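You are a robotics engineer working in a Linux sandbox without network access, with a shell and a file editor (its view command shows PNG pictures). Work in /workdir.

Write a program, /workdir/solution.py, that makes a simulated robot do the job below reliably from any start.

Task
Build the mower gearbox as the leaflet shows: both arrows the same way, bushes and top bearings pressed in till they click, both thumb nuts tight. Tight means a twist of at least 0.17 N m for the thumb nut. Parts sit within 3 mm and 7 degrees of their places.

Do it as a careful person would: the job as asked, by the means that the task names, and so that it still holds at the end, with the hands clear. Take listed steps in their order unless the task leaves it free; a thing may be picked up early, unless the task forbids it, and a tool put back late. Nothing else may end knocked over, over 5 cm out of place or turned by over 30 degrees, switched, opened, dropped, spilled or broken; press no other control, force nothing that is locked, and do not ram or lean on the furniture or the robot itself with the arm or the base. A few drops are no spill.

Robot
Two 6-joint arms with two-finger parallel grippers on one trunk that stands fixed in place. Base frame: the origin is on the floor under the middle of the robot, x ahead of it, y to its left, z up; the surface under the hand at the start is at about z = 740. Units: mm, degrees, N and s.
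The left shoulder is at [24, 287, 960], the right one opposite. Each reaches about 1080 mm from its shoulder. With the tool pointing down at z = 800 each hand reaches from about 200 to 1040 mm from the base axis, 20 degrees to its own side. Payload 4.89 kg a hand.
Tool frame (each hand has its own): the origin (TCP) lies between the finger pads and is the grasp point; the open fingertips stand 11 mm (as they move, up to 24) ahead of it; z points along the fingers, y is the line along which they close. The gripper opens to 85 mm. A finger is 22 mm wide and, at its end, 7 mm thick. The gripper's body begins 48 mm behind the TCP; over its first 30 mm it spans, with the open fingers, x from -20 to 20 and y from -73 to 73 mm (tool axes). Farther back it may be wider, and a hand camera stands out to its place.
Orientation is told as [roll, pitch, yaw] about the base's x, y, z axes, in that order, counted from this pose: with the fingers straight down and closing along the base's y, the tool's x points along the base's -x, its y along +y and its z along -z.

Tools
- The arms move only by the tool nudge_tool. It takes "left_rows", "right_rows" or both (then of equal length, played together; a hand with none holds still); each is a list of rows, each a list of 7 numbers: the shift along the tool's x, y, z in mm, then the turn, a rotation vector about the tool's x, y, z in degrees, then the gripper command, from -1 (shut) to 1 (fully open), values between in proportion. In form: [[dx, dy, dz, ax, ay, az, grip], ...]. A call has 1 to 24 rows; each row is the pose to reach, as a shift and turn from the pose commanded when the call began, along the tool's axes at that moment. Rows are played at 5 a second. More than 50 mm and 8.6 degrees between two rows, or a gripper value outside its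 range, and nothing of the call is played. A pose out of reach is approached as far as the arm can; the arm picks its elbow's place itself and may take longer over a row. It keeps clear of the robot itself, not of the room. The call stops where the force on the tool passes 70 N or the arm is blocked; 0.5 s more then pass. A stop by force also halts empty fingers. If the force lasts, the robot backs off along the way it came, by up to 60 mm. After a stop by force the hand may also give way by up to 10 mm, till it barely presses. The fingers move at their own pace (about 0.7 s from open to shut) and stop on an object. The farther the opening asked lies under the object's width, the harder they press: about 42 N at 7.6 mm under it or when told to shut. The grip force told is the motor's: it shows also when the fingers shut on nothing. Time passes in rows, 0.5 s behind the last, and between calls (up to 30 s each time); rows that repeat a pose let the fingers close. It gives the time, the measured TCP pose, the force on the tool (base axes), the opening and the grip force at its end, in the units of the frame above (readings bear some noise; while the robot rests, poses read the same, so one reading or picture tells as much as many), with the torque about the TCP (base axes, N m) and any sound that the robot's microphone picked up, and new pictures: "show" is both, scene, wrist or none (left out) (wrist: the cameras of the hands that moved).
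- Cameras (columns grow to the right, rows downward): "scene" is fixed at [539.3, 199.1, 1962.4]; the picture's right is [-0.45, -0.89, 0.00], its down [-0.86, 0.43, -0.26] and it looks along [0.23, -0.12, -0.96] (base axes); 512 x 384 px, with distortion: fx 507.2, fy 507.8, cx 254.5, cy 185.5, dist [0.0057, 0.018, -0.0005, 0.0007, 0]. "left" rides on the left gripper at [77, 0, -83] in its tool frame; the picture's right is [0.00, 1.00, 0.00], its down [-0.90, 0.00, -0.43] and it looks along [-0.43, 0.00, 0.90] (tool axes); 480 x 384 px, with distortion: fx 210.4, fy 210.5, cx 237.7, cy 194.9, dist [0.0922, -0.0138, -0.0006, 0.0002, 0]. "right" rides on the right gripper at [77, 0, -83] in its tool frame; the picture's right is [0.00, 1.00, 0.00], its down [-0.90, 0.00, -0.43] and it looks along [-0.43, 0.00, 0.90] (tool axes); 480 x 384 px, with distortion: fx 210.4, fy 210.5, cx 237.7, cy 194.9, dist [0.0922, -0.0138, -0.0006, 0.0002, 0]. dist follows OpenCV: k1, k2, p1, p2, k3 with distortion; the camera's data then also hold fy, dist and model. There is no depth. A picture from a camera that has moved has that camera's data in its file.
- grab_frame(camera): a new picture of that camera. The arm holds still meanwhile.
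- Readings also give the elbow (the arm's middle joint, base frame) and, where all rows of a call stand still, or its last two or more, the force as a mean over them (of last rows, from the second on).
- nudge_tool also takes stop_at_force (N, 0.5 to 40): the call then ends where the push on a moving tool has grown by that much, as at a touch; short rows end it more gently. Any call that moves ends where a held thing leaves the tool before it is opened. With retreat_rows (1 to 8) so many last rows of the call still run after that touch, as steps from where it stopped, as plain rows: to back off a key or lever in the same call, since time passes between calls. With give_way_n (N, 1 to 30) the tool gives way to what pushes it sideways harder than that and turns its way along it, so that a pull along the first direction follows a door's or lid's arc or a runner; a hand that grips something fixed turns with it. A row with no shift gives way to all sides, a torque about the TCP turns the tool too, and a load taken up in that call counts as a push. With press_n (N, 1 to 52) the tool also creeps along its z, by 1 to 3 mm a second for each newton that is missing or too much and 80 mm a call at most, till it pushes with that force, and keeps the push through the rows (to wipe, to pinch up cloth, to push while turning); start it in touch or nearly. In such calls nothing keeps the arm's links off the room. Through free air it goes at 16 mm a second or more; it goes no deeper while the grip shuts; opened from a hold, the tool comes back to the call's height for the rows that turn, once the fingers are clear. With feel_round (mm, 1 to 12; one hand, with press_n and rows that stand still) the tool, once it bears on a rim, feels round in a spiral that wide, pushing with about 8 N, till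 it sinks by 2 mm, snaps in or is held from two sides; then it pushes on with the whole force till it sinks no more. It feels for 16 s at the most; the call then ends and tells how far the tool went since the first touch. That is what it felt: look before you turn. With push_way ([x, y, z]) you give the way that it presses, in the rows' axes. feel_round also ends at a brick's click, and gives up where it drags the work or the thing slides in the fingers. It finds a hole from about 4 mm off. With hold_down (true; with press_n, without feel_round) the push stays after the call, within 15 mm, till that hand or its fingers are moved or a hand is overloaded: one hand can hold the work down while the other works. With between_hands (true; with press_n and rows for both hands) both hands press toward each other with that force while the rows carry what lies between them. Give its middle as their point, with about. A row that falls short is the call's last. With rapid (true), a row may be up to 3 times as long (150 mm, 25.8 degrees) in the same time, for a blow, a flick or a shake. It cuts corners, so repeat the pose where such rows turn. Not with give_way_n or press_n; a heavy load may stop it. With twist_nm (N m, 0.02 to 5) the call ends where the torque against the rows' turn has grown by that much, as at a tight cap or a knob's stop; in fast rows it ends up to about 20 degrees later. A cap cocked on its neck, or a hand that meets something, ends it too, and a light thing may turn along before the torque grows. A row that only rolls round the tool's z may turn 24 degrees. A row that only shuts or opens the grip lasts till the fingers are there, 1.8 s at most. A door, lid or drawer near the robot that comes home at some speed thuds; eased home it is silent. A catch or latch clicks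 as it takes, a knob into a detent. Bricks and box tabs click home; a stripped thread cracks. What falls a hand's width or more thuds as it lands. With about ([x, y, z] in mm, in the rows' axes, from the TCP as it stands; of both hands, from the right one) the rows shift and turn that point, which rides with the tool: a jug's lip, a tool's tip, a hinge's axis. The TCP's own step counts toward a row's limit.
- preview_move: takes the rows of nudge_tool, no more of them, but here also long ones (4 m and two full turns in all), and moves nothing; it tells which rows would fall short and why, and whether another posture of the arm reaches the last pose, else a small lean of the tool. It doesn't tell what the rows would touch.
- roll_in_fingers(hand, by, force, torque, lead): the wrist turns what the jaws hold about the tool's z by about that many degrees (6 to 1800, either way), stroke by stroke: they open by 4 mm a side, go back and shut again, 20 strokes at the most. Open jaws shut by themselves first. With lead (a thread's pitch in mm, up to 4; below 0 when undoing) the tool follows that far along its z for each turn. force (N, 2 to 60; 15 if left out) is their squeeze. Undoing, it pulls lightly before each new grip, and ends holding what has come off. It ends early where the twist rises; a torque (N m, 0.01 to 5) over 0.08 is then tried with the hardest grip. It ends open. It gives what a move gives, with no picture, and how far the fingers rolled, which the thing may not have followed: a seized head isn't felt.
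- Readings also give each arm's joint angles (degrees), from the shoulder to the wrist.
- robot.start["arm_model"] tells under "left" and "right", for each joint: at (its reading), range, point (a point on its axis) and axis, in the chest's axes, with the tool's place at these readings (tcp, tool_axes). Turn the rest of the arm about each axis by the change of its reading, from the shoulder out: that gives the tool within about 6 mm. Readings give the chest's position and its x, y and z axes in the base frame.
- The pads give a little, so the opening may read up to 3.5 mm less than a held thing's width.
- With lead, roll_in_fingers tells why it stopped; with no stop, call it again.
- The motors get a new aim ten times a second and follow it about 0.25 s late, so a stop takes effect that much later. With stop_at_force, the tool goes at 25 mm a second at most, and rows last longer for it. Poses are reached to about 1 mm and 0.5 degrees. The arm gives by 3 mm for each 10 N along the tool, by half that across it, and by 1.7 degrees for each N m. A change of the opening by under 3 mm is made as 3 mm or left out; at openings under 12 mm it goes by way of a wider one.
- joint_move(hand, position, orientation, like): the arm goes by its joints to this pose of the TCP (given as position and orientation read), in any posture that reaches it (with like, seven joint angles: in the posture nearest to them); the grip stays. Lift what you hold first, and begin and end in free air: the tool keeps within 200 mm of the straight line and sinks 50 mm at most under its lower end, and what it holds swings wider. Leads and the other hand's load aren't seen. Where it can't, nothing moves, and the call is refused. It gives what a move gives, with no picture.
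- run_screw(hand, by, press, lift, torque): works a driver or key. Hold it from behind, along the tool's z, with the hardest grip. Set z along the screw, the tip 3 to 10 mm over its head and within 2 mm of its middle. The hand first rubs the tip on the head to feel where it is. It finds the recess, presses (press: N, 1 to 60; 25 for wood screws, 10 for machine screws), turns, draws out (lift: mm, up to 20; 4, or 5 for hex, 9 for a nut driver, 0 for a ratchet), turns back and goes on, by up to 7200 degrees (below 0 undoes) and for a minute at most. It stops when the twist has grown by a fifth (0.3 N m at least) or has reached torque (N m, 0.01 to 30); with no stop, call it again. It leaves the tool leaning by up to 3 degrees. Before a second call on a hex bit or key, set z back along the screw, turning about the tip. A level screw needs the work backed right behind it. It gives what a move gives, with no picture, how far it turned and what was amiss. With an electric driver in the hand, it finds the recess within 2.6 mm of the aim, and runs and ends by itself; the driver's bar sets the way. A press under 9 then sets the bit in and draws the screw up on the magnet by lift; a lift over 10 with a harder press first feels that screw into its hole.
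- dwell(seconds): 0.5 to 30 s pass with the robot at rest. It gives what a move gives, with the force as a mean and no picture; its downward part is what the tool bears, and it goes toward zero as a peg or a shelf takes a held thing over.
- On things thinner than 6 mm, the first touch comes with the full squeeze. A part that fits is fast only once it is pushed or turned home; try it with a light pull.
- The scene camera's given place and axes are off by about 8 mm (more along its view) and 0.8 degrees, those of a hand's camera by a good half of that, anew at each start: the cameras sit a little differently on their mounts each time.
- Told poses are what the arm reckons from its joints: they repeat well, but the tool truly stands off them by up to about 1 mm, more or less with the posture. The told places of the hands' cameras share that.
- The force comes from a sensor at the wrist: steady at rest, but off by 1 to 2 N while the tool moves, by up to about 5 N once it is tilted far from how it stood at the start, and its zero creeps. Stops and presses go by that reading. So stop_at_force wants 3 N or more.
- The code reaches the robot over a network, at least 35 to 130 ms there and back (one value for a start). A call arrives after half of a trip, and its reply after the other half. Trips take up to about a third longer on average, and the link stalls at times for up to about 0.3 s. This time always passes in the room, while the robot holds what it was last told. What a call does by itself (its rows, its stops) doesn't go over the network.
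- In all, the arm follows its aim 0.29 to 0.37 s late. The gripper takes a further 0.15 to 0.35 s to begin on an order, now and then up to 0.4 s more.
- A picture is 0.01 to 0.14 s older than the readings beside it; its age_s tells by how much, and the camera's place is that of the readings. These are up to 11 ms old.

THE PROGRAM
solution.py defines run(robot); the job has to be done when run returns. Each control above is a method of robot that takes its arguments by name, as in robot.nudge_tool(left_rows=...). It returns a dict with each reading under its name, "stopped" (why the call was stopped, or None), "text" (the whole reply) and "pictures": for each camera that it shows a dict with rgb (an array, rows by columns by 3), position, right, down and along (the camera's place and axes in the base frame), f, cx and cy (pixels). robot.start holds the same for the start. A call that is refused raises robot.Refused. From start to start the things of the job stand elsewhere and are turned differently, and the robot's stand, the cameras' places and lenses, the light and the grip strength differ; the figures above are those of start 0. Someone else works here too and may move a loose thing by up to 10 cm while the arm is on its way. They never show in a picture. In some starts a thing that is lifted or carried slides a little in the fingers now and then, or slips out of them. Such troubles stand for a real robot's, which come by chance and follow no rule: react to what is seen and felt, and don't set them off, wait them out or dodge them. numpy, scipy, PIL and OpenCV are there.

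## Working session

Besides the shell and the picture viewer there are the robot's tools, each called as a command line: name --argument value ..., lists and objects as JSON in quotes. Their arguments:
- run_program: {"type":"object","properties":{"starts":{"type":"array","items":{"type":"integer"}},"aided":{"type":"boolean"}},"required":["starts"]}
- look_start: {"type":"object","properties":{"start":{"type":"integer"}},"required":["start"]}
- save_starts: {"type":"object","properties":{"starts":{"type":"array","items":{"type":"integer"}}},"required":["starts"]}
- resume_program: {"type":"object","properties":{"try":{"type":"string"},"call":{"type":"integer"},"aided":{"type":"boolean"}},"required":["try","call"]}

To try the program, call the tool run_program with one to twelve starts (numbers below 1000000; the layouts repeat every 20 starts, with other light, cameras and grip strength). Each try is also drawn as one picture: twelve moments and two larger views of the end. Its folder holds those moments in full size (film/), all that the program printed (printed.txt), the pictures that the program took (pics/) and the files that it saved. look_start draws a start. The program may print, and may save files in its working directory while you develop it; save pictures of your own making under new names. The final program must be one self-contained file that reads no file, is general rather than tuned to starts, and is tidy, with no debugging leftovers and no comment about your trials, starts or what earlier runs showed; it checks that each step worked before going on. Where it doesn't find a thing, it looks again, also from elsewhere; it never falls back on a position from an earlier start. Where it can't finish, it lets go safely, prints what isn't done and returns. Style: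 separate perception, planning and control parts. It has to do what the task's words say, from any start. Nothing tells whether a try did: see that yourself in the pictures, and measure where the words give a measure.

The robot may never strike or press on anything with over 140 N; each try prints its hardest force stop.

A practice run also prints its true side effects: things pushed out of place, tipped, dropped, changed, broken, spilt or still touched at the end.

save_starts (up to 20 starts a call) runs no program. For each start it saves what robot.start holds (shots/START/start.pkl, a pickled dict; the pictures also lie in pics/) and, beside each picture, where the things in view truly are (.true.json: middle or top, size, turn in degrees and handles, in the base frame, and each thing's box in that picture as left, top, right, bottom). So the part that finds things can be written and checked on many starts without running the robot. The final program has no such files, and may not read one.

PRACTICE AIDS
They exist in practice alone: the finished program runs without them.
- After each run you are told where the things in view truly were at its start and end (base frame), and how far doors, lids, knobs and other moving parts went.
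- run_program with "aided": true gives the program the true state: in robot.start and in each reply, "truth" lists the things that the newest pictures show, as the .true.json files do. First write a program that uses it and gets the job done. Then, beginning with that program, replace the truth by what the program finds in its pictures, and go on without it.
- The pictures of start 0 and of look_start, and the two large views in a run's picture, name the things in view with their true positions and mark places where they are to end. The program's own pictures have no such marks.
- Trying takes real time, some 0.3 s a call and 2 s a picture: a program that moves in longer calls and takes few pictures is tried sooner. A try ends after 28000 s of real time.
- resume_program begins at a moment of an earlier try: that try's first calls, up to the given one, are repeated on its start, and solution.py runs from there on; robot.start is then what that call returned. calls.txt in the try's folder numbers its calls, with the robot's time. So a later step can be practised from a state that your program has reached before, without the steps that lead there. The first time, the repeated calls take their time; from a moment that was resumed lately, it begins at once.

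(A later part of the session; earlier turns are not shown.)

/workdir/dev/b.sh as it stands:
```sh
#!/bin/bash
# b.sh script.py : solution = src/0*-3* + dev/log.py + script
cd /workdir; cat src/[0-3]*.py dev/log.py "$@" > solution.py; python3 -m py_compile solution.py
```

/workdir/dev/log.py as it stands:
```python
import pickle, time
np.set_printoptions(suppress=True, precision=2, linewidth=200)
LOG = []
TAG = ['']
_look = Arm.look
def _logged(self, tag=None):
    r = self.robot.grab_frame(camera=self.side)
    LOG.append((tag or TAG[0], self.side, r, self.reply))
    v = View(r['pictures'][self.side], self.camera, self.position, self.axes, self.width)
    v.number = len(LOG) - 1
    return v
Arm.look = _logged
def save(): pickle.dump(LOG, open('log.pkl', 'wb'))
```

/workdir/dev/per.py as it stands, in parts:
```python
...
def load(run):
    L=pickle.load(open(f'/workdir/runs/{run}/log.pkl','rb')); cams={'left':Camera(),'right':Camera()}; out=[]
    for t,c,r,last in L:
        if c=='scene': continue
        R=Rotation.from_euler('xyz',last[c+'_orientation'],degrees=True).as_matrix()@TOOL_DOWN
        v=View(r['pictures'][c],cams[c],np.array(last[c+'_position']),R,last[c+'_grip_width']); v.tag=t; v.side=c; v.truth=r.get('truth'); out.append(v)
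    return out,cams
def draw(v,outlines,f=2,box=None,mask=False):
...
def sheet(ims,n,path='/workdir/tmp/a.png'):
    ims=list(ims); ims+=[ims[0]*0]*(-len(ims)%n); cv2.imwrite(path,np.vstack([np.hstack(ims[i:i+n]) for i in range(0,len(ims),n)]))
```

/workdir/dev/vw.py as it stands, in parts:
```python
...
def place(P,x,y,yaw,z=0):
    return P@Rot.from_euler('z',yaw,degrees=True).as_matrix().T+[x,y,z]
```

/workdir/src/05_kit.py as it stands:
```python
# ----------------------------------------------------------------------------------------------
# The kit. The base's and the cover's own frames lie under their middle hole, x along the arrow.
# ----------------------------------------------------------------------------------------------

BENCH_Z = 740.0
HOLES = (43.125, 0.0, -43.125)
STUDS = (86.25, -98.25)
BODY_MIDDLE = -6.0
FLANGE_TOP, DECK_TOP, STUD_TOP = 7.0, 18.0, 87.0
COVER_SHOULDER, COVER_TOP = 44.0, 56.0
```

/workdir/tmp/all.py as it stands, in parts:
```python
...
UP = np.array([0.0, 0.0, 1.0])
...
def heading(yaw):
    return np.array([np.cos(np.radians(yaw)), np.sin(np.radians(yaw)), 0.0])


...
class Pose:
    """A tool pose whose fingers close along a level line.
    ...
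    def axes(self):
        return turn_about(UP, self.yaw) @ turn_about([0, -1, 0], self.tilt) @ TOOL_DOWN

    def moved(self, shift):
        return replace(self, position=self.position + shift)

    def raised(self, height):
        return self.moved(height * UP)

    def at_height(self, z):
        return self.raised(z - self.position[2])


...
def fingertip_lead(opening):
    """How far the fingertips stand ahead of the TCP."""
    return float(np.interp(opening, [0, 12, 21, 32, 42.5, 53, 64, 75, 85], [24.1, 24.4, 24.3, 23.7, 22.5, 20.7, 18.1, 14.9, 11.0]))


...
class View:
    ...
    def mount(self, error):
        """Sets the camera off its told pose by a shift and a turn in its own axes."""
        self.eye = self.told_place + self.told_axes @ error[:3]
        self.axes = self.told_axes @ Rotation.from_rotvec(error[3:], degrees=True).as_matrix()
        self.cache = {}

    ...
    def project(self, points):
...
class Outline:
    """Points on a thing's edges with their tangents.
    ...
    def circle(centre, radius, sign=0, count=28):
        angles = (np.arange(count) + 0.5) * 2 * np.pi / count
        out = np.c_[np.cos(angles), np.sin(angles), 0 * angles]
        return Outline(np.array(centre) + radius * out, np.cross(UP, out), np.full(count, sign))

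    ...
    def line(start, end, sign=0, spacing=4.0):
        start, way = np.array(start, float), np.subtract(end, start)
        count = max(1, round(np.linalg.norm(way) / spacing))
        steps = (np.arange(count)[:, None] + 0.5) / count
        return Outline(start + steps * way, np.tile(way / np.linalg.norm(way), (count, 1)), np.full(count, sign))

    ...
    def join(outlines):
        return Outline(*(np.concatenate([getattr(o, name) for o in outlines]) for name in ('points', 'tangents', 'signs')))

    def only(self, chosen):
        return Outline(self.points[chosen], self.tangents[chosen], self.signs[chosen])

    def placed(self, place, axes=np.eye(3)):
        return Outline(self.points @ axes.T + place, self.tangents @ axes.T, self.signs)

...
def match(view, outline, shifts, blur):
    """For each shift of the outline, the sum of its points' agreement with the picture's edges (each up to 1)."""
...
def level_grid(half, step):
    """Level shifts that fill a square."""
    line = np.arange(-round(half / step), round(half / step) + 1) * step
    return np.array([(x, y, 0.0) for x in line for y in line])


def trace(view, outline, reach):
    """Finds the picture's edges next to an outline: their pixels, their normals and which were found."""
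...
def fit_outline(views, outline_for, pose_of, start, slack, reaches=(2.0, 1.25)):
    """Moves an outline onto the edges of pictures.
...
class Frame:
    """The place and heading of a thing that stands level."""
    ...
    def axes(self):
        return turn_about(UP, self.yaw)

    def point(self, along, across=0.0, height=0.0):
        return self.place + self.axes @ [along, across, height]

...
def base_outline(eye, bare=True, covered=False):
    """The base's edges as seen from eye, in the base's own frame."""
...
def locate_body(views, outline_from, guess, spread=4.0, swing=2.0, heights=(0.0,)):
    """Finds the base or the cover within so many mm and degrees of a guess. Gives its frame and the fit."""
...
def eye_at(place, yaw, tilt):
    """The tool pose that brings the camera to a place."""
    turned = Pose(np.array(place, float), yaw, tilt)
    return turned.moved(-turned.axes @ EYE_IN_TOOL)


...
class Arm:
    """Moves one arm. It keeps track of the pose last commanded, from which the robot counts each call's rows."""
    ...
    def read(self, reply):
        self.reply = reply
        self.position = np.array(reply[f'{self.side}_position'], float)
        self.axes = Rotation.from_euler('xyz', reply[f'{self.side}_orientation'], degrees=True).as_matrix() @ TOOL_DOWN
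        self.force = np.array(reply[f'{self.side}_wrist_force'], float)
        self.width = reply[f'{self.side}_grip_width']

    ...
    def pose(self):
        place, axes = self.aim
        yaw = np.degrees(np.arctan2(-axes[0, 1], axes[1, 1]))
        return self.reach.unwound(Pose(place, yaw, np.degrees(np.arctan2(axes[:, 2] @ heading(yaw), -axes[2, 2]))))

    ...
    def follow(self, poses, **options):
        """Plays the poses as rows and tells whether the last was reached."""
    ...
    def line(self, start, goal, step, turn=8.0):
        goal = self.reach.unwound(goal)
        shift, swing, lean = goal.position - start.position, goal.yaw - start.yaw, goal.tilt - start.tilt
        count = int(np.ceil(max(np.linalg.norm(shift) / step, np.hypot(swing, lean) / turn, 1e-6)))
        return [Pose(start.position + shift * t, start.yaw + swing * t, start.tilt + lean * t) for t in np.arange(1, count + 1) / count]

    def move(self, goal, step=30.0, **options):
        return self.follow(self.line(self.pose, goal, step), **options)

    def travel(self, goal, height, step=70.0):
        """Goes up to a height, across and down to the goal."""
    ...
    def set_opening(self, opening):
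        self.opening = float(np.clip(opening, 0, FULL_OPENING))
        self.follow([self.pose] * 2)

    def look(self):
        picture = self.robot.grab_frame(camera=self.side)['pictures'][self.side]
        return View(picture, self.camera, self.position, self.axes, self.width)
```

View /workdir/tmp/a.png

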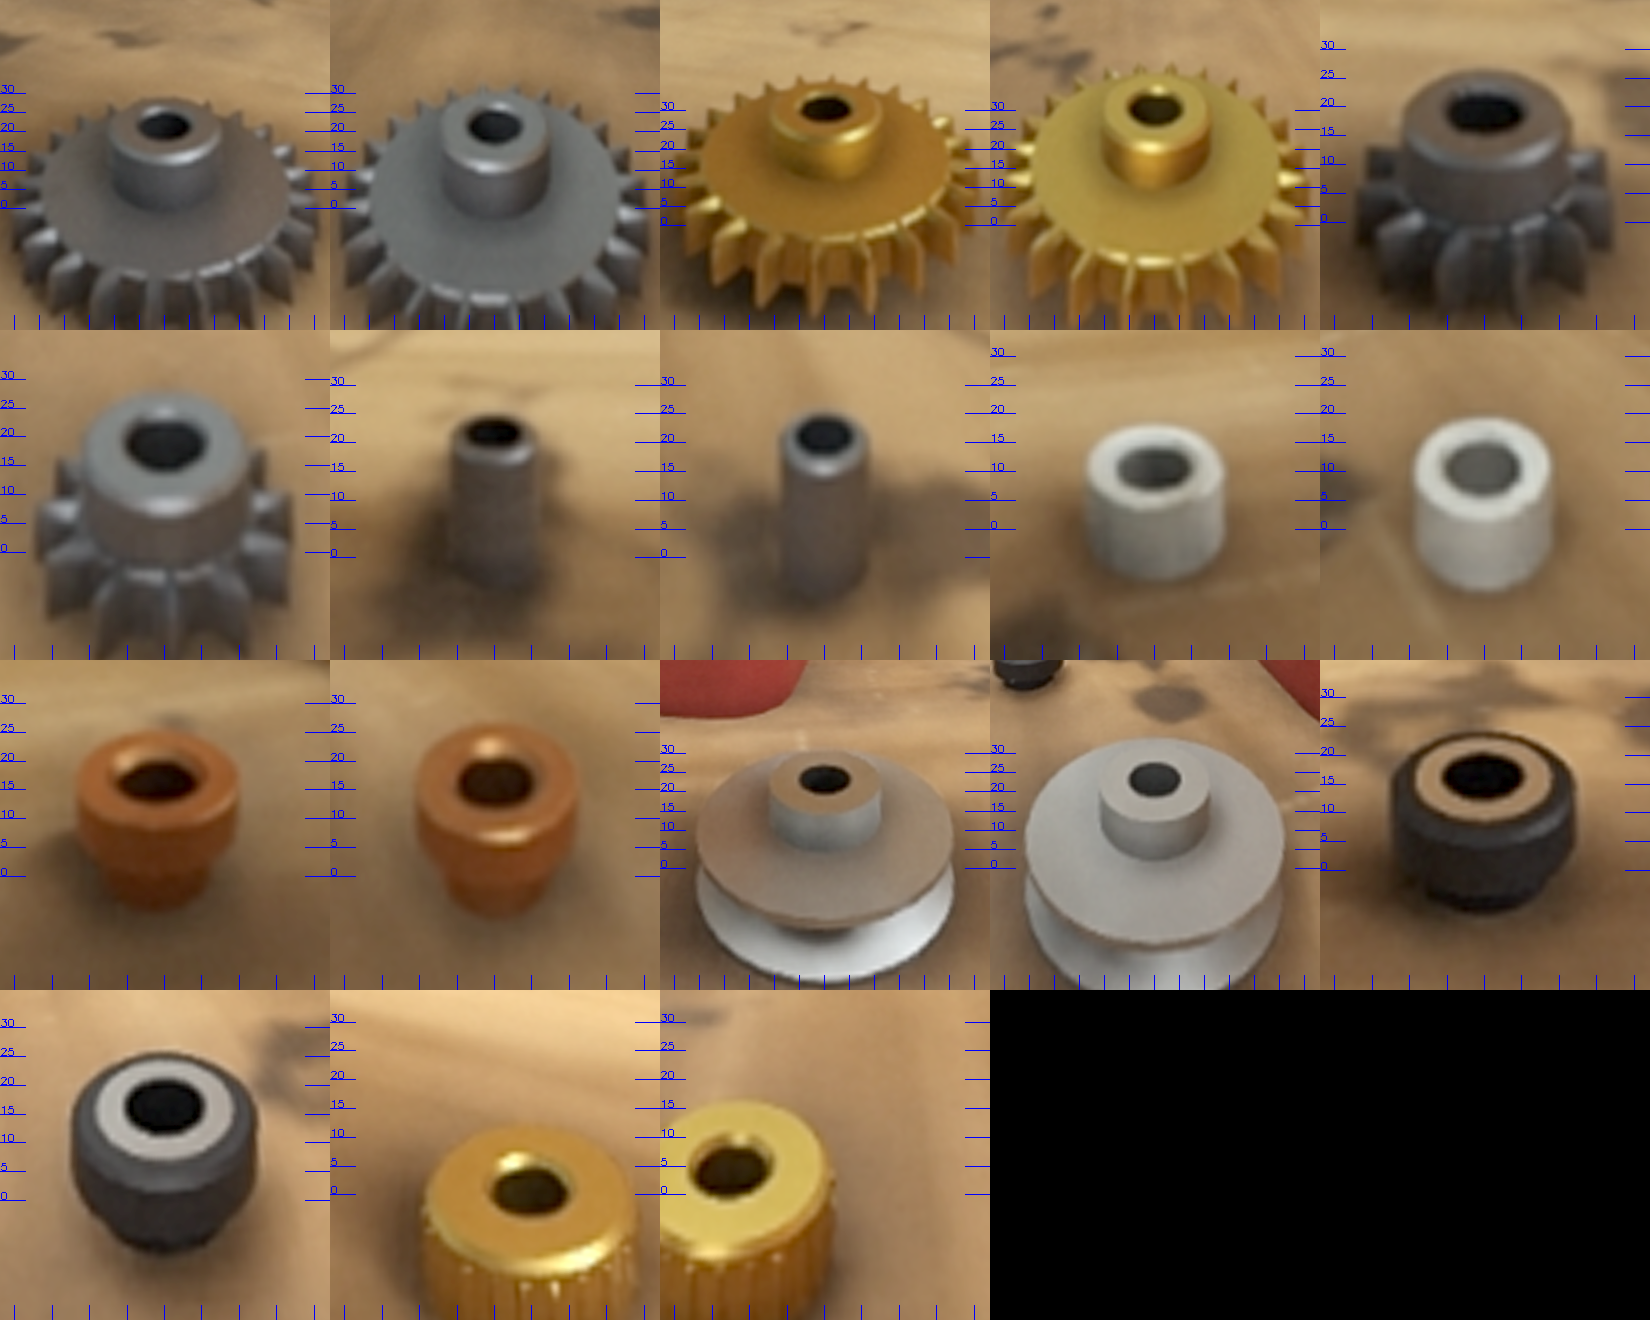

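```bash
cd /workdir && cat > src/14_parts.py <<'E'
# ----------------------------------------------------------------------------------------------
# Perception: the round parts
# ----------------------------------------------------------------------------------------------

def hidden_by_tiers(points, eye, tiers):
    """Which points lie behind a stack of cylinders on the z axis."""
    ray = eye - points
    rise = np.where(np.abs(ray[:, 2]) < 1e-6, 1e-6, ray[:, 2])
    closest = -(points[:, :2] * ray[:, :2]).sum(1) / np.maximum((ray[:, :2] ** 2).sum(1), 1e-9)
    hidden = np.zeros(len(points), bool)
    for bottom, top, radius in tiers:
        ends = np.clip(np.sort([(bottom + 0.2 - points[:, 2]) / rise, (top - 0.2 - points[:, 2]) / rise], 0), 0, 1)
        nearest = points[:, :2] + np.clip(closest, *ends)[:, None] * ray[:, :2]
        hidden |= (ends[1] > ends[0]) & (np.linalg.norm(nearest, axis=1) < radius - 0.1)
    return hidden


def part_outline(kind, eye):
    """A part's edges as seen from eye, in its own frame: the origin under its middle, z along its axis."""
    def rim(z, radius, sign=0):
        return Outline.circle((0, 0, z), radius, sign, int(np.clip(3.2 * radius, 20, 48)))

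    edges = [rim(z, radius) for z, radius in kind.rims]
    if kind.bore:
        edges += [rim(kind.height - kind.mouth, kind.bore, 1)] if eye[2] > kind.height else [rim(0, kind.bore, -1)] if eye[2] < 0 else []
    off_axis, towards = np.hypot(eye[0], eye[1]), np.degrees(np.arctan2(eye[1], eye[0]))
    slant = off_axis / np.linalg.norm(eye - kind.height / 2 * UP)
    for bottom, top, radius in kind.walls:
        if off_axis > 1.5 * radius and (top - bottom) * slant > 2.5:
            for side in (-1, 1):
                foot = radius * heading(towards + side * np.degrees(np.arccos(radius / off_axis)))
                edges.append(Outline.line(foot + bottom * UP, foot + top * UP, 0, 2.0 / slant))
    outline = Outline.join(edges)
    return outline.only(~hidden_by_tiers(outline.points, eye, kind.walls + kind.cores))


E
cat > tmp/v4.py <<'E'
exec(open('/workdir/dev/per.py').read())
from types import SimpleNamespace as NS
V,cams=load('007_start0')
E=pickle.load(open('tmp/err0.pkl','rb'))
for h in cams: cams[h].error=E[h]
for v in V: v.mount(v.camera.error)
def K(h,bore,mouth,rims,walls,cores=()): return NS(height=h,bore=bore,mouth=mouth,rims=tuple(rims),walls=tuple(walls),cores=tuple(cores))
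M={
'large gear':((758.9,595),lambda p:K(23,p[0],p[1],[(p[3],p[2]),(p[5],p[4])],[(p[5],p[3],p[2])],[(0,p[5],p[4])]),[5.4,.5,11,22.5,25,10]),
'double gear':((716.5,452.9),lambda p:K(32,p[0],p[1],[(p[3],p[2]),(p[5],p[4])],[(p[5],p[3],p[2])],[(p[5]-10,p[5],p[4])]),[5.4,.5,11,31.5,25,21]),
'small gear':((633.3,339.1),lambda p:K(20,p[0],p[1],[(p[3],p[2])],[(10,p[3],p[2])]),[5.4,.5,11,19.5]),
'hollow dowel':((719,307.4),lambda p:K(22,p[0],p[1],[(p[3],p[2]),(p[4],p[2])],[(p[4],p[3],p[2])]),[4,.2,6,21,1]),
'gear spacer':((619.7,156.1),lambda p:K(12,p[0],p[1],[(p[3],p[2]),(p[4],p[2])],[(p[4],p[3],p[2])]),[5.2,.5,9,11.5,.5]),
'bronze bush':((644.3,89.1),lambda p:K(18,p[0],p[1],[(p[3],p[2]),(p[4],p[2]),(p[6],p[5])],[(p[4],p[3],p[2]),(p[6],p[4],p[5])]),[5.4,1.2,11,17.5,10,7.5,.5]),
'belt pulley':((743.3,-326.3),lambda p:K(23,p[0],p[1],[(p[3],p[2]),(p[5],p[2]),(p[5],p[4]),(p[6],p[4])],[(p[5],p[3],p[2])],[(p[5]-1.5,p[5],p[4])]),[5.2,0,11,23,25,13,1]),
'top bearing':((736.1,-237.1),lambda p:K(16,p[0],p[1],[(p[3],p[2]),(p[4],p[2]),(p[6],p[5]),(p[8],p[7])],[(p[4],p[3],p[2]),(p[6],p[4],p[5])]),[5.5,0,12.5,14.5,8,9,.5,9.3,16]),
'nut':((697,37),lambda p:K(16,p[0],p[1],[(p[3],p[2]),(p[4],p[2])],[(p[4],p[3],p[2])]),[4.2,1.2,12,15,.5]),
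}
ims=[]
for n,(xy,mk,p0) in M.items():
    vs=[v for v in V if v.tag==n]; z0=739.3 if vs[0].side=='left' else 740.4
    c=np.array([*xy,z0]); p=np.array(p0,float)
    if n=='nut':
        sh=level_grid(25,.5); sc=sum(match(v,part_outline(mk(p),v.eye-c).placed(c),sh,1.0) for v in vs); c=c+sh[sc.argmax()]
    x=np.r_[c[:2],p]
    for reach in (2.5,2,1.5,1.25):
        tr=[]
        for v in vs:
            k=mk(x[2:]); c=np.array([*x[:2],z0]); o=part_outline(k,v.eye-c); px,nr,fd=trace(v,o.placed(c),reach); tr.append((v,o,px,nr,fd))
        # numeric jacobian by nearest outline point
        def res(y):
            out=[]
            for v,o,px,nr,fd in tr:
                c=np.array([*y[:2],z0]); k=mk(y[2:])
                global hidden_by_tiers
                hb=hidden_by_tiers; hidden_by_tiers=lambda p,e,t:np.zeros(len(p),bool)
                k0=mk(x[2:]); c0=np.array([*x[:2],z0]); full0=part_outline(k0,v.eye-c0); full=part_outline(k,v.eye-c0); hidden_by_tiers=hb
                if len(full.points)!=len(full0.points): full=full0
                keep=~hb(full0.points,v.eye-c0,k0.walls+k0.cores)
                out.append(((v.project(full.points[keep]+c)-px)*nr).sum(1)[fd])
            return np.concatenate(out+[0.3*(y[2:]-p)])
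        r=least_squares(res,x,loss='cauchy',f_scale=.3*reach,diff_step=1e-6); x=r.x
    print(n,x,(np.abs(r.fun)<.6).mean())
    k=mk(x[2:]); c=np.array([*x[:2],z0]); big=n in('large gear','double gear','belt pulley')
    for v in (vs[0],vs[1],vs[4]):
        ims.append(draw(v,[part_outline(k,v.eye-c).placed(c)],2 if big else 4,(c+[0,0,k.height/2],55 if big else 27.5)))
sheet(ims,6)
E
python3 tmp/v4.py
```

```text
large gear [758.9  594.91   5.3    0.54  11.25  22.16  24.52   9.74] 0.8291666666666667
double gear [716.49 452.77   5.37   0.52  11.25  31.16  24.6   21.61] 0.7653061224489796
small gear [633.36 339.05   5.39   0.33  11.05  19.29] 0.6484641638225256
hollow dowel [719.15 307.55   3.88  -0.32   5.89  21.12   0.73] 0.7941176470588235
gear spacer [619.63 156.09   5.2    0.5    8.94  12.19   0.85] 0.9396551724137931
bronze bush [645.31  89.68   5.4    1.2   11.    17.5   10.     7.5    0.5 ] 0.7258064516129032
belt pulley [ 743.33 -326.31    5.2    -0.1    11.01   23.06   24.98   14.08    2.01] 0.8401826484018264
top bearing [ 736.16 -237.04    5.5    -0.     12.5    14.51    7.99    9.      0.51    9.3    16.  ] 0.9397163120567376
nut [693.2   27.7    4.38   1.41  11.88  14.91   0.65] 0.5656565656565656
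```

View /workdir/tmp/a.png

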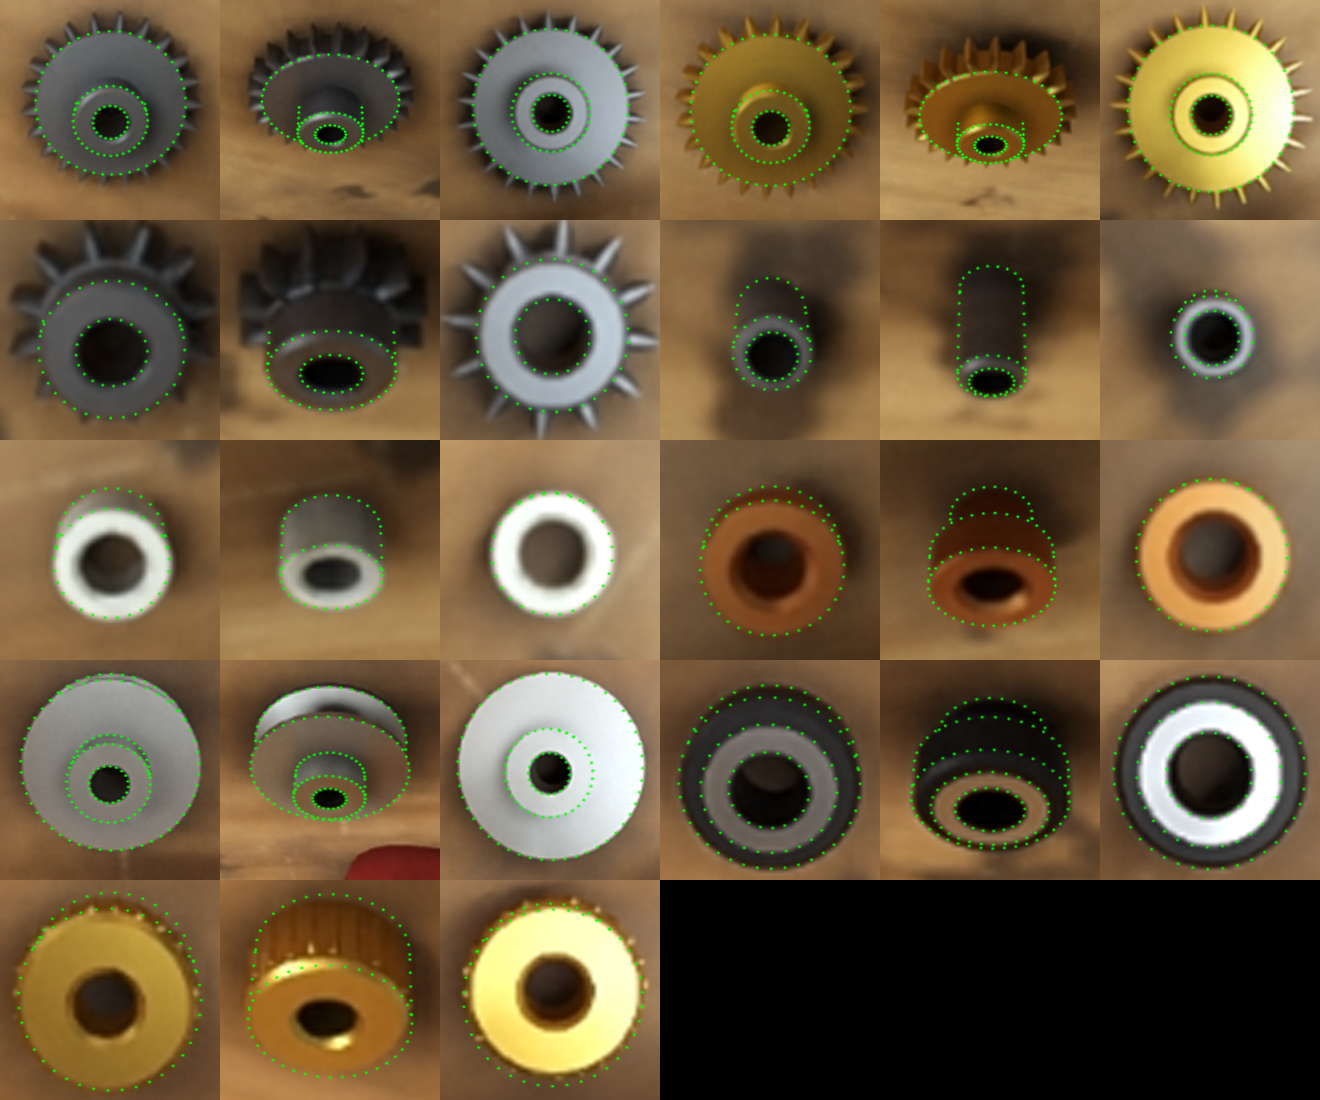

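```bash
cd /workdir && cat >> src/05_kit.py <<'E'
@dataclass(frozen=True, eq=False)
class Kind:
    """A kind of round part. Heights count from its foot as it stands on the bench."""
    name: str
    count: int
    height: float
    radius: float
    bore: float
    mouth: float          # how far under the top the bore's edge lies
    rims: tuple           # visible circles: height, radius
    walls: tuple          # smooth cylinders: bottom, top, radius
    cores: tuple          # other cylinders that hide what is behind them
    grip_width: float
    grip_height: float    # where the fingertips end when they hold it


BUSH = Kind('bush', 3, 18, 11, 5.4, 1.2, ((17.5, 11), (10, 11), (0.5, 7.5)), ((10, 17.5, 11), (0.5, 10, 7.5)), (), 22, 10.5)
DOWEL = Kind('dowel', 2, 22, 6, 3.9, 0, ((21.1, 5.9), (0.7, 5.9)), ((0.7, 21.1, 5.9),), (), 12, 13)
SPACER = Kind('spacer', 1, 12, 9, 5.2, 0.5, ((12, 8.95), (0.8, 8.95)), ((0.8, 12, 8.95),), (), 18, 3)
LARGE_GEAR = Kind('large gear', 1, 23, 30, 5.3, 0.5, ((22.2, 11.2), (9.7, 24.5)), ((9.7, 22.2, 11.2),), ((0, 9.7, 24.5),), 22, 13)
DOUBLE_GEAR = Kind('double gear', 1, 32, 30, 5.35, 0.5, ((31.2, 11.2), (21.6, 24.6)), ((21.6, 31.2, 11.2),), ((12, 21.6, 24.6), (0, 12, 11)), 22, 23.5)
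SMALL_GEAR = Kind('small gear', 1, 20, 17, 5.4, 0.4, ((19.3, 11.1),), ((10, 19.3, 11.1),), ((0, 10, 11),), 22, 11.5)
NUT = Kind('thumb nut', 2, 16, 12, 4.4, 1.4, ((14.9, 11.9), (0.7, 11.9)), ((0.7, 14.9, 11.9),), (), 24, 4)
BEARING = Kind('top bearing', 3, 16, 12.5, 5.5, 0, ((16, 9.3), (14.5, 12.5), (8, 12.5), (0.5, 9)), ((8, 14.5, 12.5), (0.5, 8, 9)), (), 25, 8.5)
PULLEY = Kind('pulley', 1, 23, 25, 5.2, 0, ((23, 11), (14, 11), (14, 25), (2, 25)), ((14, 23, 11),), ((12.5, 14, 25),), 22, 15.5)
SHORT_SHAFT = Kind('short shaft', 2, 74, 5, 0, 0, ((73, 5),), ((25, 73, 5),), (), 10, 56)
LONG_SHAFT = Kind('long shaft', 1, 94, 5, 0, 0, ((93, 5),), ((25, 93, 5),), (), 10, 76)


E
python3 - <<'E'
s=open('/workdir/src/14_parts.py').read()
s=s.replace("""    if kind.bore:
        edges += [rim(kind.height - kind.mouth, kind.bore, 1)] if eye[2] > kind.height else [rim(0, kind.bore, -1)] if eye[2] < 0 else []
""","")
s=s.replace("""    return outline.only(~hidden_by_tiers(outline.points, eye, kind.walls + kind.cores))
""","""    outline = outline.only(~hidden_by_tiers(outline.points, eye, kind.walls + kind.cores))
    if kind.bore and not 0 < eye[2] < kind.height:
        outline = Outline.join([outline, rim(kind.height - kind.mouth, kind.bore, 1) if eye[2] > 0 else rim(kind.mouth, kind.bore, -1)])
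    return outline


def locate_part(views, kind, guess, spread):
    \"\"\"Finds an upright part within so many mm of a guess at its foot. Gives the foot and the fit.\"\"\"
    for blur, step in ((2.0, 1.5), (1.0, 0.6)):
        shifts = level_grid(spread, step)
        scores = sum(match(view, part_outline(kind, view.eye - guess).placed(guess), shifts, blur) for view in views)
        guess, spread = guess + shifts[scores.argmax()], 2.4
    fit = fit_outline(views, lambda view, _: part_outline(kind, view.eye - guess), lambda values: (np.r_[values, guess[2]], np.eye(3)),
                      guess[:2], [3, 3])
    return np.r_[fit.values, guess[2]], fit
""")
open('/workdir/src/14_parts.py','w').write(s)
E
cat > dev/mlib.py <<'E'
def sounds(r):
    return [l for l in r['text'].split('\n') if any(w in l.lower() for w in ('sound', 'click', 'thud', 'crack', 'heard', 'microphone'))]
def show(a, tag, z0=740.):
    r = a.reply
    print(f'{tag:14s}', a.position, 'tip', round(a.position[2] - fingertip_lead(a.width) - z0, 2), 'F', a.force, 'M', r[a.side + '_moment'], 'w', a.width, r[a.side + '_grasp_force'], r['stopped'], sounds(r), 't', r['clock'])
def setup(robot):
    arms = {h: Arm(robot, h) for h in ('left', 'right')}
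    arms['left'].camera.error = np.array([-0.59, 0.84, -1.69, 0, -0.02, -0.12]); arms['left'].z = 739.4
    arms['right'].camera.error = np.array([4.93, 0.3, 12.24, -0.08, -0.38, -0.41]); arms['right'].z = 740.3
    for a in arms.values(): a.opening = 85. if a.width > 83 else a.width
    return arms['left'], arms['right']
def park(a): a.travel(Pose(np.array([560., 520 * a.outward, 1000])), 890)
def tip_pose(point, width, yaw, tilt):
    q = Pose(np.array(point, float), yaw, tilt)
    return q.moved(-fingertip_lead(width) * q.axes[:, 2])
def pick(a, kind, xy, yaw, tilt=0, z=0, H=890, spread=8):
    foot = np.array([*xy, a.z + z]); a.opening = kind.grip_width + 16
    a.travel(a.reach.nearest(eye_at(foot + (kind.height + 135) * UP, yaw, tilt), 20), H)
    foot, fit = locate_part([a.look(kind.name)], kind, foot, spread)
    print('PICK', kind.name, foot, round(fit.share, 2))
    q = tip_pose(foot + (kind.grip_height + 11 * abs(np.sin(np.radians(tilt)))) * UP, kind.grip_width, yaw, tilt)
    a.move(q.at_height(max(a.pose.position[2], q.position[2] + 30))); a.move(q.raised(15))
    a.move(q, 5, stop_at_force=6); show(a, 'down')
    a.set_opening(0); show(a, 'closed')
    held = a.axes.T @ (foot - a.position)
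    a.move(q.raised(25), 12); show(a, 'lifted')
    v = a.look('held ' + kind.name)
    g = v.tool_place + v.tool_axes @ held
    p, fit = locate_part([v], kind, g, 3)
    print('   held', held, 'seen off', v.tool_axes.T @ (p - g), round(fit.share, 2), fit.count)
    a.held = v.tool_axes.T @ (p - v.tool_place); a.tilt = tilt
    return foot
def carry_pose(a, foot, yaw):
    q = Pose(np.array(foot, float), yaw, a.tilt)
    return q.moved(-q.axes @ a.held)
def see_base(a, base, yaw, tilt=0, u=0, bare=True, covered=False, H=890, h=215):
    a.travel(a.reach.nearest(eye_at(base.point(u, 0, h), yaw, tilt), 20), H)
    v = a.look('base')
    b, fit = locate_body([v], lambda e: base_outline(e, bare, covered), Frame(np.array([*base.place[:2], a.z]), base.yaw), 8, 4)
    print('BASE', b.place, round(b.yaw, 2), round(fit.share, 2), fit.count)
    return Frame(np.array([*b.place[:2], a.z]), b.yaw)
E
cat > dev/m1.py <<'E'
def run(robot):
    L, R = setup(robot); park(L)
    base = Frame(np.array([871.2, -92.9, R.z]), 182.5)
    grip = lambda b: tip_pose(b.point(10, 0, 9), 80, b.yaw - 180, 0)
    R.travel(grip(base).raised(25), 890); R.move(grip(base), 5, stop_at_force=6); show(R, 'base down')
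    R.set_opening(0); show(R, 'base grip')
    for b in (Frame(np.array([818., -80, R.z]), 182.5), Frame(np.array([818., -80, R.z]), 140), Frame(np.array([818., -80, R.z]), 92.5), Frame(np.array([800., -20, R.z]), 92.5)):
        R.follow(R.line(R.pose, grip(b), 12, 5)); show(R, 'drag')
    R.set_opening(85); R.move(R.pose.raised(30)); base = see_base(R, b, 0); park(R)
    for xy, u in (((645, 90), HOLES[0]), ((741, 119), HOLES[1])):
        pick(L, BUSH, xy, 0)
        base = see_base(L, base, 0)
        q = carry_pose(L, base.point(u, 0, DECK_TOP), 0)
        L.travel(q.raised(4), 890); show(L, 'hover'); print('   err', L.position - q.position); L.look('hover')
        for dz in (-1, -2.5, -4, -6, -8, -10):
            L.move(q.raised(dz), 2); show(L, f'in {dz}')
            if abs(L.force[2]) > 25: break
        L.move(L.pose.at_height(L.position[2])); L.set_opening(36); L.look('let go'); L.move(L.pose.raised(18)); L.set_opening(12)
        p = tip_pose(base.point(u, 0, DECK_TOP + 8), 12, 0, 0)
        L.move(p.raised(14)); L.move(p.raised(-2), 2, stop_at_force=5); show(L, 'touch')
        for f in (10, 20, 30, 40, 52):
            L.follow([L.pose] * 8, press_n=f); show(L, f'press {f}')
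        print(L.reply['text']); print(L.reply.keys())
        L.move(L.pose.raised(30)); L.look('pressed')
    save()
E
dev/b.sh dev/mlib.py dev/m1.py
```

```text
(no output)
```

run_program --starts '[0]' --aided true

```text
start 0: the program crashed; ended at 45 s after 24 calls; force stops 0; side effects: gb bush1 is still touched; gb case is still touched; picture: runs/008_start0/film.png
truly, at the start (base frame, mm): gearbox base middle [877.0, -93.0, 783.0], turned 3.0 degrees; long shaft middle [873.0, 214.0, 793.0], turned -61.0 degrees; short shaft middle [893.0, 179.0, 783.0], turned -61.0 degrees; short shaft middle [912.0, 144.0, 783.0], turned -61.0 degrees; gear spacer middle [620.0, 157.0, 746.0], turned -111.0 degrees; large gear middle [759.0, 596.0, 752.0], turned -103.0 degrees; double gear middle [717.0, 454.0, 756.0], turned 126.0 degrees; small gear middle [634.0, 340.0, 750.0], turned 124.0 degrees; gearbox cover middle [918.0, -306.0, 768.0], turned 166.0 degrees; hollow dowel middle [719.0, 308.0, 751.0], turned -96.0 degrees; hollow dowel middle [979.0, 263.0, 751.0], turned -133.0 degrees; belt pulley middle [744.0, -326.0, 751.0], turned -168.0 degrees; bronze bush middle [916.0, 6.0, 749.0], turned -116.0 degrees; bronze bush middle [645.0, 90.0, 749.0], turned 92.0 degrees; bronze bush middle [741.0, 119.0, 749.0], turned 80.0 degrees; top bearing middle [736.0, -237.0, 748.0], turned 147.0 degrees
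truly, at the end (base frame, mm): gearbox base middle [803.0, -33.0, 783.0], turned -82.0 degrees; long shaft middle [873.0, 214.0, 793.0], turned -61.0 degrees; short shaft middle [893.0, 179.0, 783.0], turned -61.0 degrees; short shaft middle [912.0, 144.0, 783.0], turned -61.0 degrees; gear spacer middle [620.0, 157.0, 746.0], turned -111.0 degrees; large gear middle [759.0, 596.0, 752.0], turned -103.0 degrees; double gear middle [717.0, 454.0, 756.0], turned 126.0 degrees; small gear middle [634.0, 340.0, 750.0], turned 124.0 degrees; gearbox cover middle [918.0, -306.0, 768.0], turned 166.0 degrees; hollow dowel middle [719.0, 308.0, 751.0], turned -96.0 degrees; hollow dowel middle [979.0, 263.0, 751.0], turned -133.0 degrees; belt pulley middle [744.0, -326.0, 751.0], turned -168.0 degrees; bronze bush middle [916.0, 6.0, 749.0], turned -116.0 degrees; bronze bush middle [796.0, 14.0, 776.0], turned 98.0 degrees; bronze bush middle [741.0, 119.0, 749.0], turned 80.0 degrees; top bearing middle [736.0, -237.0, 748.0], turned 147.0 degrees
base down      [861.6 -93.2 762.7] tip 11.7 F [0.5 0.2 0.8] M [-0.02, 0.06, 0.0] w 85.2 0.1 None [] t 6.8
base grip      [861.1 -93.7 762.4] tip 9.41 F [-1.6 -2.4  1. ] M [-0.34, -0.16, -0.02] w 79.9 42.0 None [] t 9.0
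drag           [809.3 -81.6 760.2] tip 7.21 F [ 4.5 -1.  -0.3] M [0.01, -0.22, -0.11] w 79.9 41.3 None [] t 10.8
drag           [810.5 -73.8 759.1] tip 7.44 F [ 0.   0.8 -4.5] M [-0.03, -0.04, 0.12] w 83.3 41.5 None [] t 13.4
drag           [817.6 -69.6 759.7] tip 8.04 F [ 0.7 -1.  -3.9] M [0.02, 0.06, 0.13] w 83.3 42.0 None [] t 16.2
drag           [799.7  -9.9 760.2] tip 8.15 F [ 0.4 -1.4 -4.3] M [0.01, 0.04, 0.07] w 82.3 42.0 None [] t 18.2
BASE [802.27 -26.82 740.44] 98.07 0.94 294
PICK bush [646.    89.84 739.4 ] 0.56
down           [646.   90.2 773.9] tip 10.93 F [ 0.3 -0.7  0.7] M [0.1, 0.04, 0.04] w 38.4 0.1 None [] t 35.4
closed         [646.1  90.1 773.9] tip 9.66 F [ 0.  -0.8  0.5] M [0.1, 0.0, 0.03] w 22.1 41.6 None [] t 37.2
lifted         [646.4  90.  798.9] tip 34.66 F [ 0.5 -0.7 -0.5] M [0.1, 0.07, 0.01] w 22.1 42.1 None [] t 38.6
   held [ 0.1  -0.32 34.5 ] seen off [ 0.71 -0.39 -0.  ] 0.69 44
BASE [802.03 -27.4  739.46] 98.06 0.94 300
Traceback (most recent call last):
  File "solution.py", line 824, in run
    L.travel(q.raised(4), 890); show(L, 'hover'); print('   err', L.position - q.position); L.look('hover')
    ~~~~~~~~^^^^^^^^^^^^^^^^^^
  File "solution.py", line 746, in travel
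    raise Setback(f'the {self.side} arm was held up on its way')
<run_path>.Setback: the left arm was held up on its way
```

```bash
cd /workdir && cut -c1-330 runs/008_start0/calls.txt | head -30
```

```text
1 2.1 s nudge_tool
2 5.0 s nudge_tool
3 6.8 s nudge_tool
4 9.0 s nudge_tool
5 10.8 s nudge_tool
6 13.4 s nudge_tool
7 16.2 s nudge_tool
8 18.2 s nudge_tool
9 20.5 s nudge_tool
10 21.5 s nudge_tool
11 24.7 s nudge_tool
12 24.8 s grab_frame
13 28.2 s nudge_tool
14 31.4 s nudge_tool
15 31.5 s grab_frame
16 33.0 s nudge_tool
17 34.0 s nudge_tool
18 35.4 s nudge_tool
19 37.2 s nudge_tool
20 38.6 s nudge_tool
21 38.7 s grab_frame
22 41.9 s nudge_tool
23 42.0 s grab_frame
24 44.6 s nudge_tool
```

View /workdir/runs/008_start0/film.png

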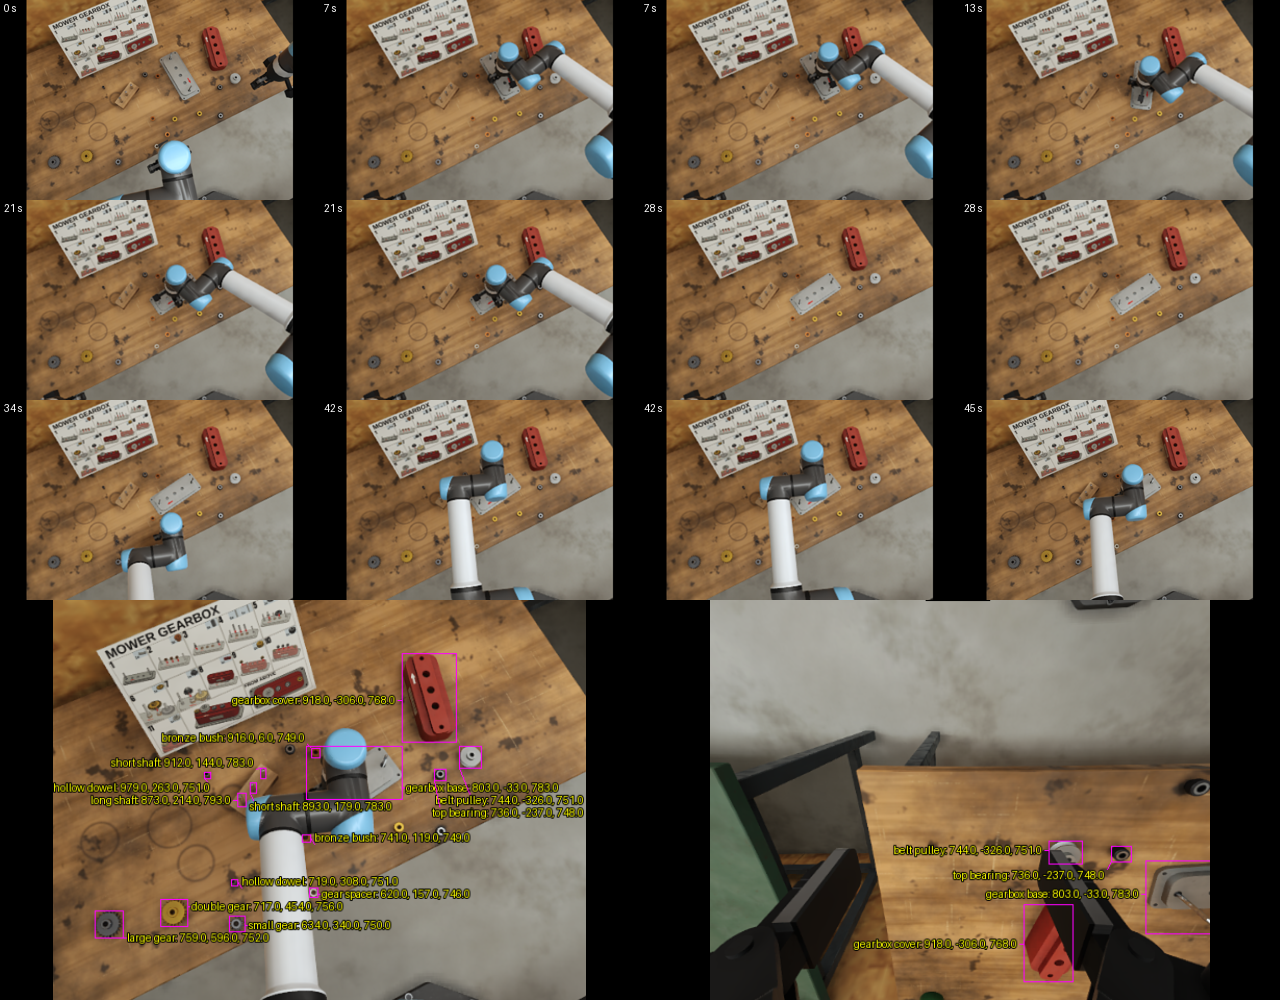

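```bash
cd /workdir && python3 - <<'E'
s=open('dev/mlib.py').read()
s=s.replace("""def setup(robot):
""","""def setup(robot):
    if 'arm_model' not in robot.start:
        s = pickle.load(open('/workdir/shots/0/start.pkl', 'rb')); robot.start['arm_model'] = s['arm_model']; robot.start['chest position'] = s['chest position']; print('no arm model in start')
""")
open('dev/mlib.py','w').write(s)
E
cat > dev/m1.py <<'E'
def run(robot):
    L, R = setup(robot)
    base = Frame(np.array([802., -27.4, L.z]), 98.06); Y = base.yaw - 180
    for xy, u in (((645, 90), HOLES[0]), ((741, 119), HOLES[1])):
        pick(L, BUSH, xy, Y)
        base = see_base(L, base, Y)
        q = carry_pose(L, base.point(u, 0, DECK_TOP), Y)
        L.travel(q.raised(12), 890); L.move(q.raised(3), 5); show(L, 'hover'); print('   err', L.position - q.position); L.look('hover')
        for dz in (-1, -2.5, -4, -6, -8, -10):
            L.move(q.raised(dz), 2); show(L, f'in {dz}')
            if abs(L.force[2]) > 25: break
        L.move(L.pose.at_height(L.position[2])); L.set_opening(36); L.look('let go'); L.move(L.pose.raised(18)); L.set_opening(12)
        p = tip_pose(base.point(u, 0, DECK_TOP + 8), 12, Y, 0)
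        L.move(p.raised(14)); L.move(p.raised(-2), 2, stop_at_force=5); show(L, 'touch')
        for f in (10, 20, 30, 40, 52):
            L.follow([L.pose] * 8, press_n=f); show(L, f'press {f}')
        L.move(L.pose.raised(30)); L.look('pressed')
    print(L.reply['text'][:600]); print(L.reply.keys())
    save()
E
dev/b.sh dev/mlib.py dev/m1.py
```

```text
(no output)
```

resume_program --try "008_start0" --call 13 --aided true

```text
start 0: the program ran to its end; ended at 122 s after 66 calls; force stops 0; side effects: none; picture: runs/009_start0/film.png
truly, at the start (base frame, mm): gearbox base middle [877.0, -93.0, 783.0], turned 3.0 degrees; long shaft middle [873.0, 214.0, 793.0], turned -61.0 degrees; short shaft middle [893.0, 179.0, 783.0], turned -61.0 degrees; short shaft middle [912.0, 144.0, 783.0], turned -61.0 degrees; gear spacer middle [620.0, 157.0, 746.0], turned -111.0 degrees; large gear middle [759.0, 596.0, 752.0], turned -103.0 degrees; double gear middle [717.0, 454.0, 756.0], turned 126.0 degrees; small gear middle [634.0, 340.0, 750.0], turned 124.0 degrees; gearbox cover middle [918.0, -306.0, 768.0], turned 166.0 degrees; hollow dowel middle [719.0, 308.0, 751.0], turned -96.0 degrees; hollow dowel middle [979.0, 263.0, 751.0], turned -133.0 degrees; belt pulley middle [744.0, -326.0, 751.0], turned -168.0 degrees; bronze bush middle [916.0, 6.0, 749.0], turned -116.0 degrees; bronze bush middle [645.0, 90.0, 749.0], turned 92.0 degrees; bronze bush middle [741.0, 119.0, 749.0], turned 80.0 degrees; top bearing middle [736.0, -237.0, 748.0], turned 147.0 degrees
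truly, at the end (base frame, mm): gearbox base middle [803.0, -33.0, 783.0], turned -82.0 degrees; long shaft middle [873.0, 214.0, 793.0], turned -61.0 degrees; short shaft middle [893.0, 179.0, 783.0], turned -61.0 degrees; short shaft middle [912.0, 144.0, 783.0], turned -61.0 degrees; large gear middle [759.0, 596.0, 752.0], turned -103.0 degrees; double gear middle [717.0, 454.0, 756.0], turned 126.0 degrees; small gear middle [634.0, 340.0, 750.0], turned 124.0 degrees; gearbox cover middle [918.0, -306.0, 768.0], turned 166.0 degrees; hollow dowel middle [719.0, 308.0, 751.0], turned -96.0 degrees; hollow dowel middle [979.0, 263.0, 751.0], turned -133.0 degrees; belt pulley middle [744.0, -326.0, 751.0], turned -168.0 degrees; bronze bush middle [916.0, 6.0, 749.0], turned -116.0 degrees; bronze bush middle [796.0, 16.0, 757.0], turned 96.0 degrees; bronze bush middle [802.0, -27.0, 757.0], turned 80.0 degrees; top bearing middle [736.0, -237.0, 748.0], turned 147.0 degrees; top bearing middle [952.0, 58.0, 748.0], turned 83.0 degrees
1.7 None [] t 94.5
in -2.5        [802.4 -26.4 789.6] tip 25.36 F [ 0.3  0.  -0.4] M [0.0, 0.05, 0.04] w 22.1 42.1 None [] t 95.5
in -4          [802.5 -26.6 787.4] tip 23.16 F [-0.1  0.3 -0.3] M [-0.02, -0.04, 0.01] w 22.1 41.4 None [] t 96.5
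in -6          [802.4 -26.7 785.6] tip 21.36 F [-0.2  0.3 -0.8] M [-0.04, -0.04, 0.03] w 22.1 41.9 None [] t 97.6
in -8          [802.2 -26.6 783.7] tip 19.46 F [-0.6  0.3 -0.6] M [-0.07, -0.09, 0.03] w 22.1 41.8 None [] t 98.6
in -10         [802.3 -26.6 783.3] tip 19.06 F [-1.  -0.1  2.6] M [0.03, -0.1, 0.03] w 22.1 42.0 None [] t 99.6
touch          [802.4 -27.5 791.1] tip 26.71 F [ 1.1 -0.5  0.1] M [0.08, 0.14, 0.03] w 11.5 0.1 stopped in row 8 (left hand): the force on the tool changed by as much as was asked; the commanded pose now lies on the row's line, as far along as the tool got [] t 108.5
press 10       [802.7 -27.6 791. ] tip 26.61 F [ 1.1 -0.2  9.8] M [0.04, 0.12, 0.04] w 11.5 0.1 None [] t 110.9
press 20       [802.9 -27.8 790.9] tip 26.5 F [-1.   0.4 20.1] M [0.1, 0.23, 0.04] w 12.0 0.6 None [] t 113.3
press 30       [802.9 -27.8 790.1] tip 25.7 F [-3.6  2.3 29.6] M [0.11, 0.37, 0.01] w 12.0 1.4 None ['heard: snap'] t 115.7
press 40       [803.1 -27.8 790. ] tip 25.61 F [-5.8  3.7 38.8] M [0.1, 0.5, 0.03] w 12.5 2.8 None [] t 118.1
press 52       [803.  -27.8 790. ] tip 25.62 F [-11.1   5.6  52.8] M [0.25, 0.41, 0.02] w 11.3 12.8 None [] t 120.6
clock: 121.7
left_position: [801.7, -27.5, 790.3]
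left_orientation: [-0.3, 0.2, -82.0]
left_wrist_force: [0.1, -0.7, -0.2]
left_moment: [0.11, 0.02, 0.03]
left_grip_width: 11.5
left_grasp_force: 0.7
left_joint angles: [22.2, 64.1, 0.0, 42.7, 106.4, 90.0, -59.8]
left_elbow: [410.9, 269.0, 1145.9]
right_position: [559.0, -519.4, 1000.3]
right_orientation: [0.1, 0.1, -0.2]
right_wrist_force: [-0.8, 0.1, 0.2]
right_moment: [0.0, -0.11, 0.0]
right_grip_width: 85.2
right_grasp_force: 0.0
right_joint angles: [-26.6, 3.5, 0.0, 107.7, 111.1, 89.9, -26.4]
right_elbow: [85.8, -424.9, 1384.2]
left joints 
dict_keys(['stopped', 'text', 'clock', 'left_position', 'left_orientation', 'left_wrist_force', 'left_moment', 'left_grip_width', 'left_grasp_force', 'left_joint angles', 'left_elbow', 'right_position', 'right_orientation', 'right_wrist_force', 'right_moment', 'right_grip_width', 'right_grasp_force', 'right_joint angles', 'right_elbow', "left joints allow a turn about the tool's z of", 'chest position', 'chest axes', 'stopped in row 1 (left hand)', 'truth', 'pictures'])
```

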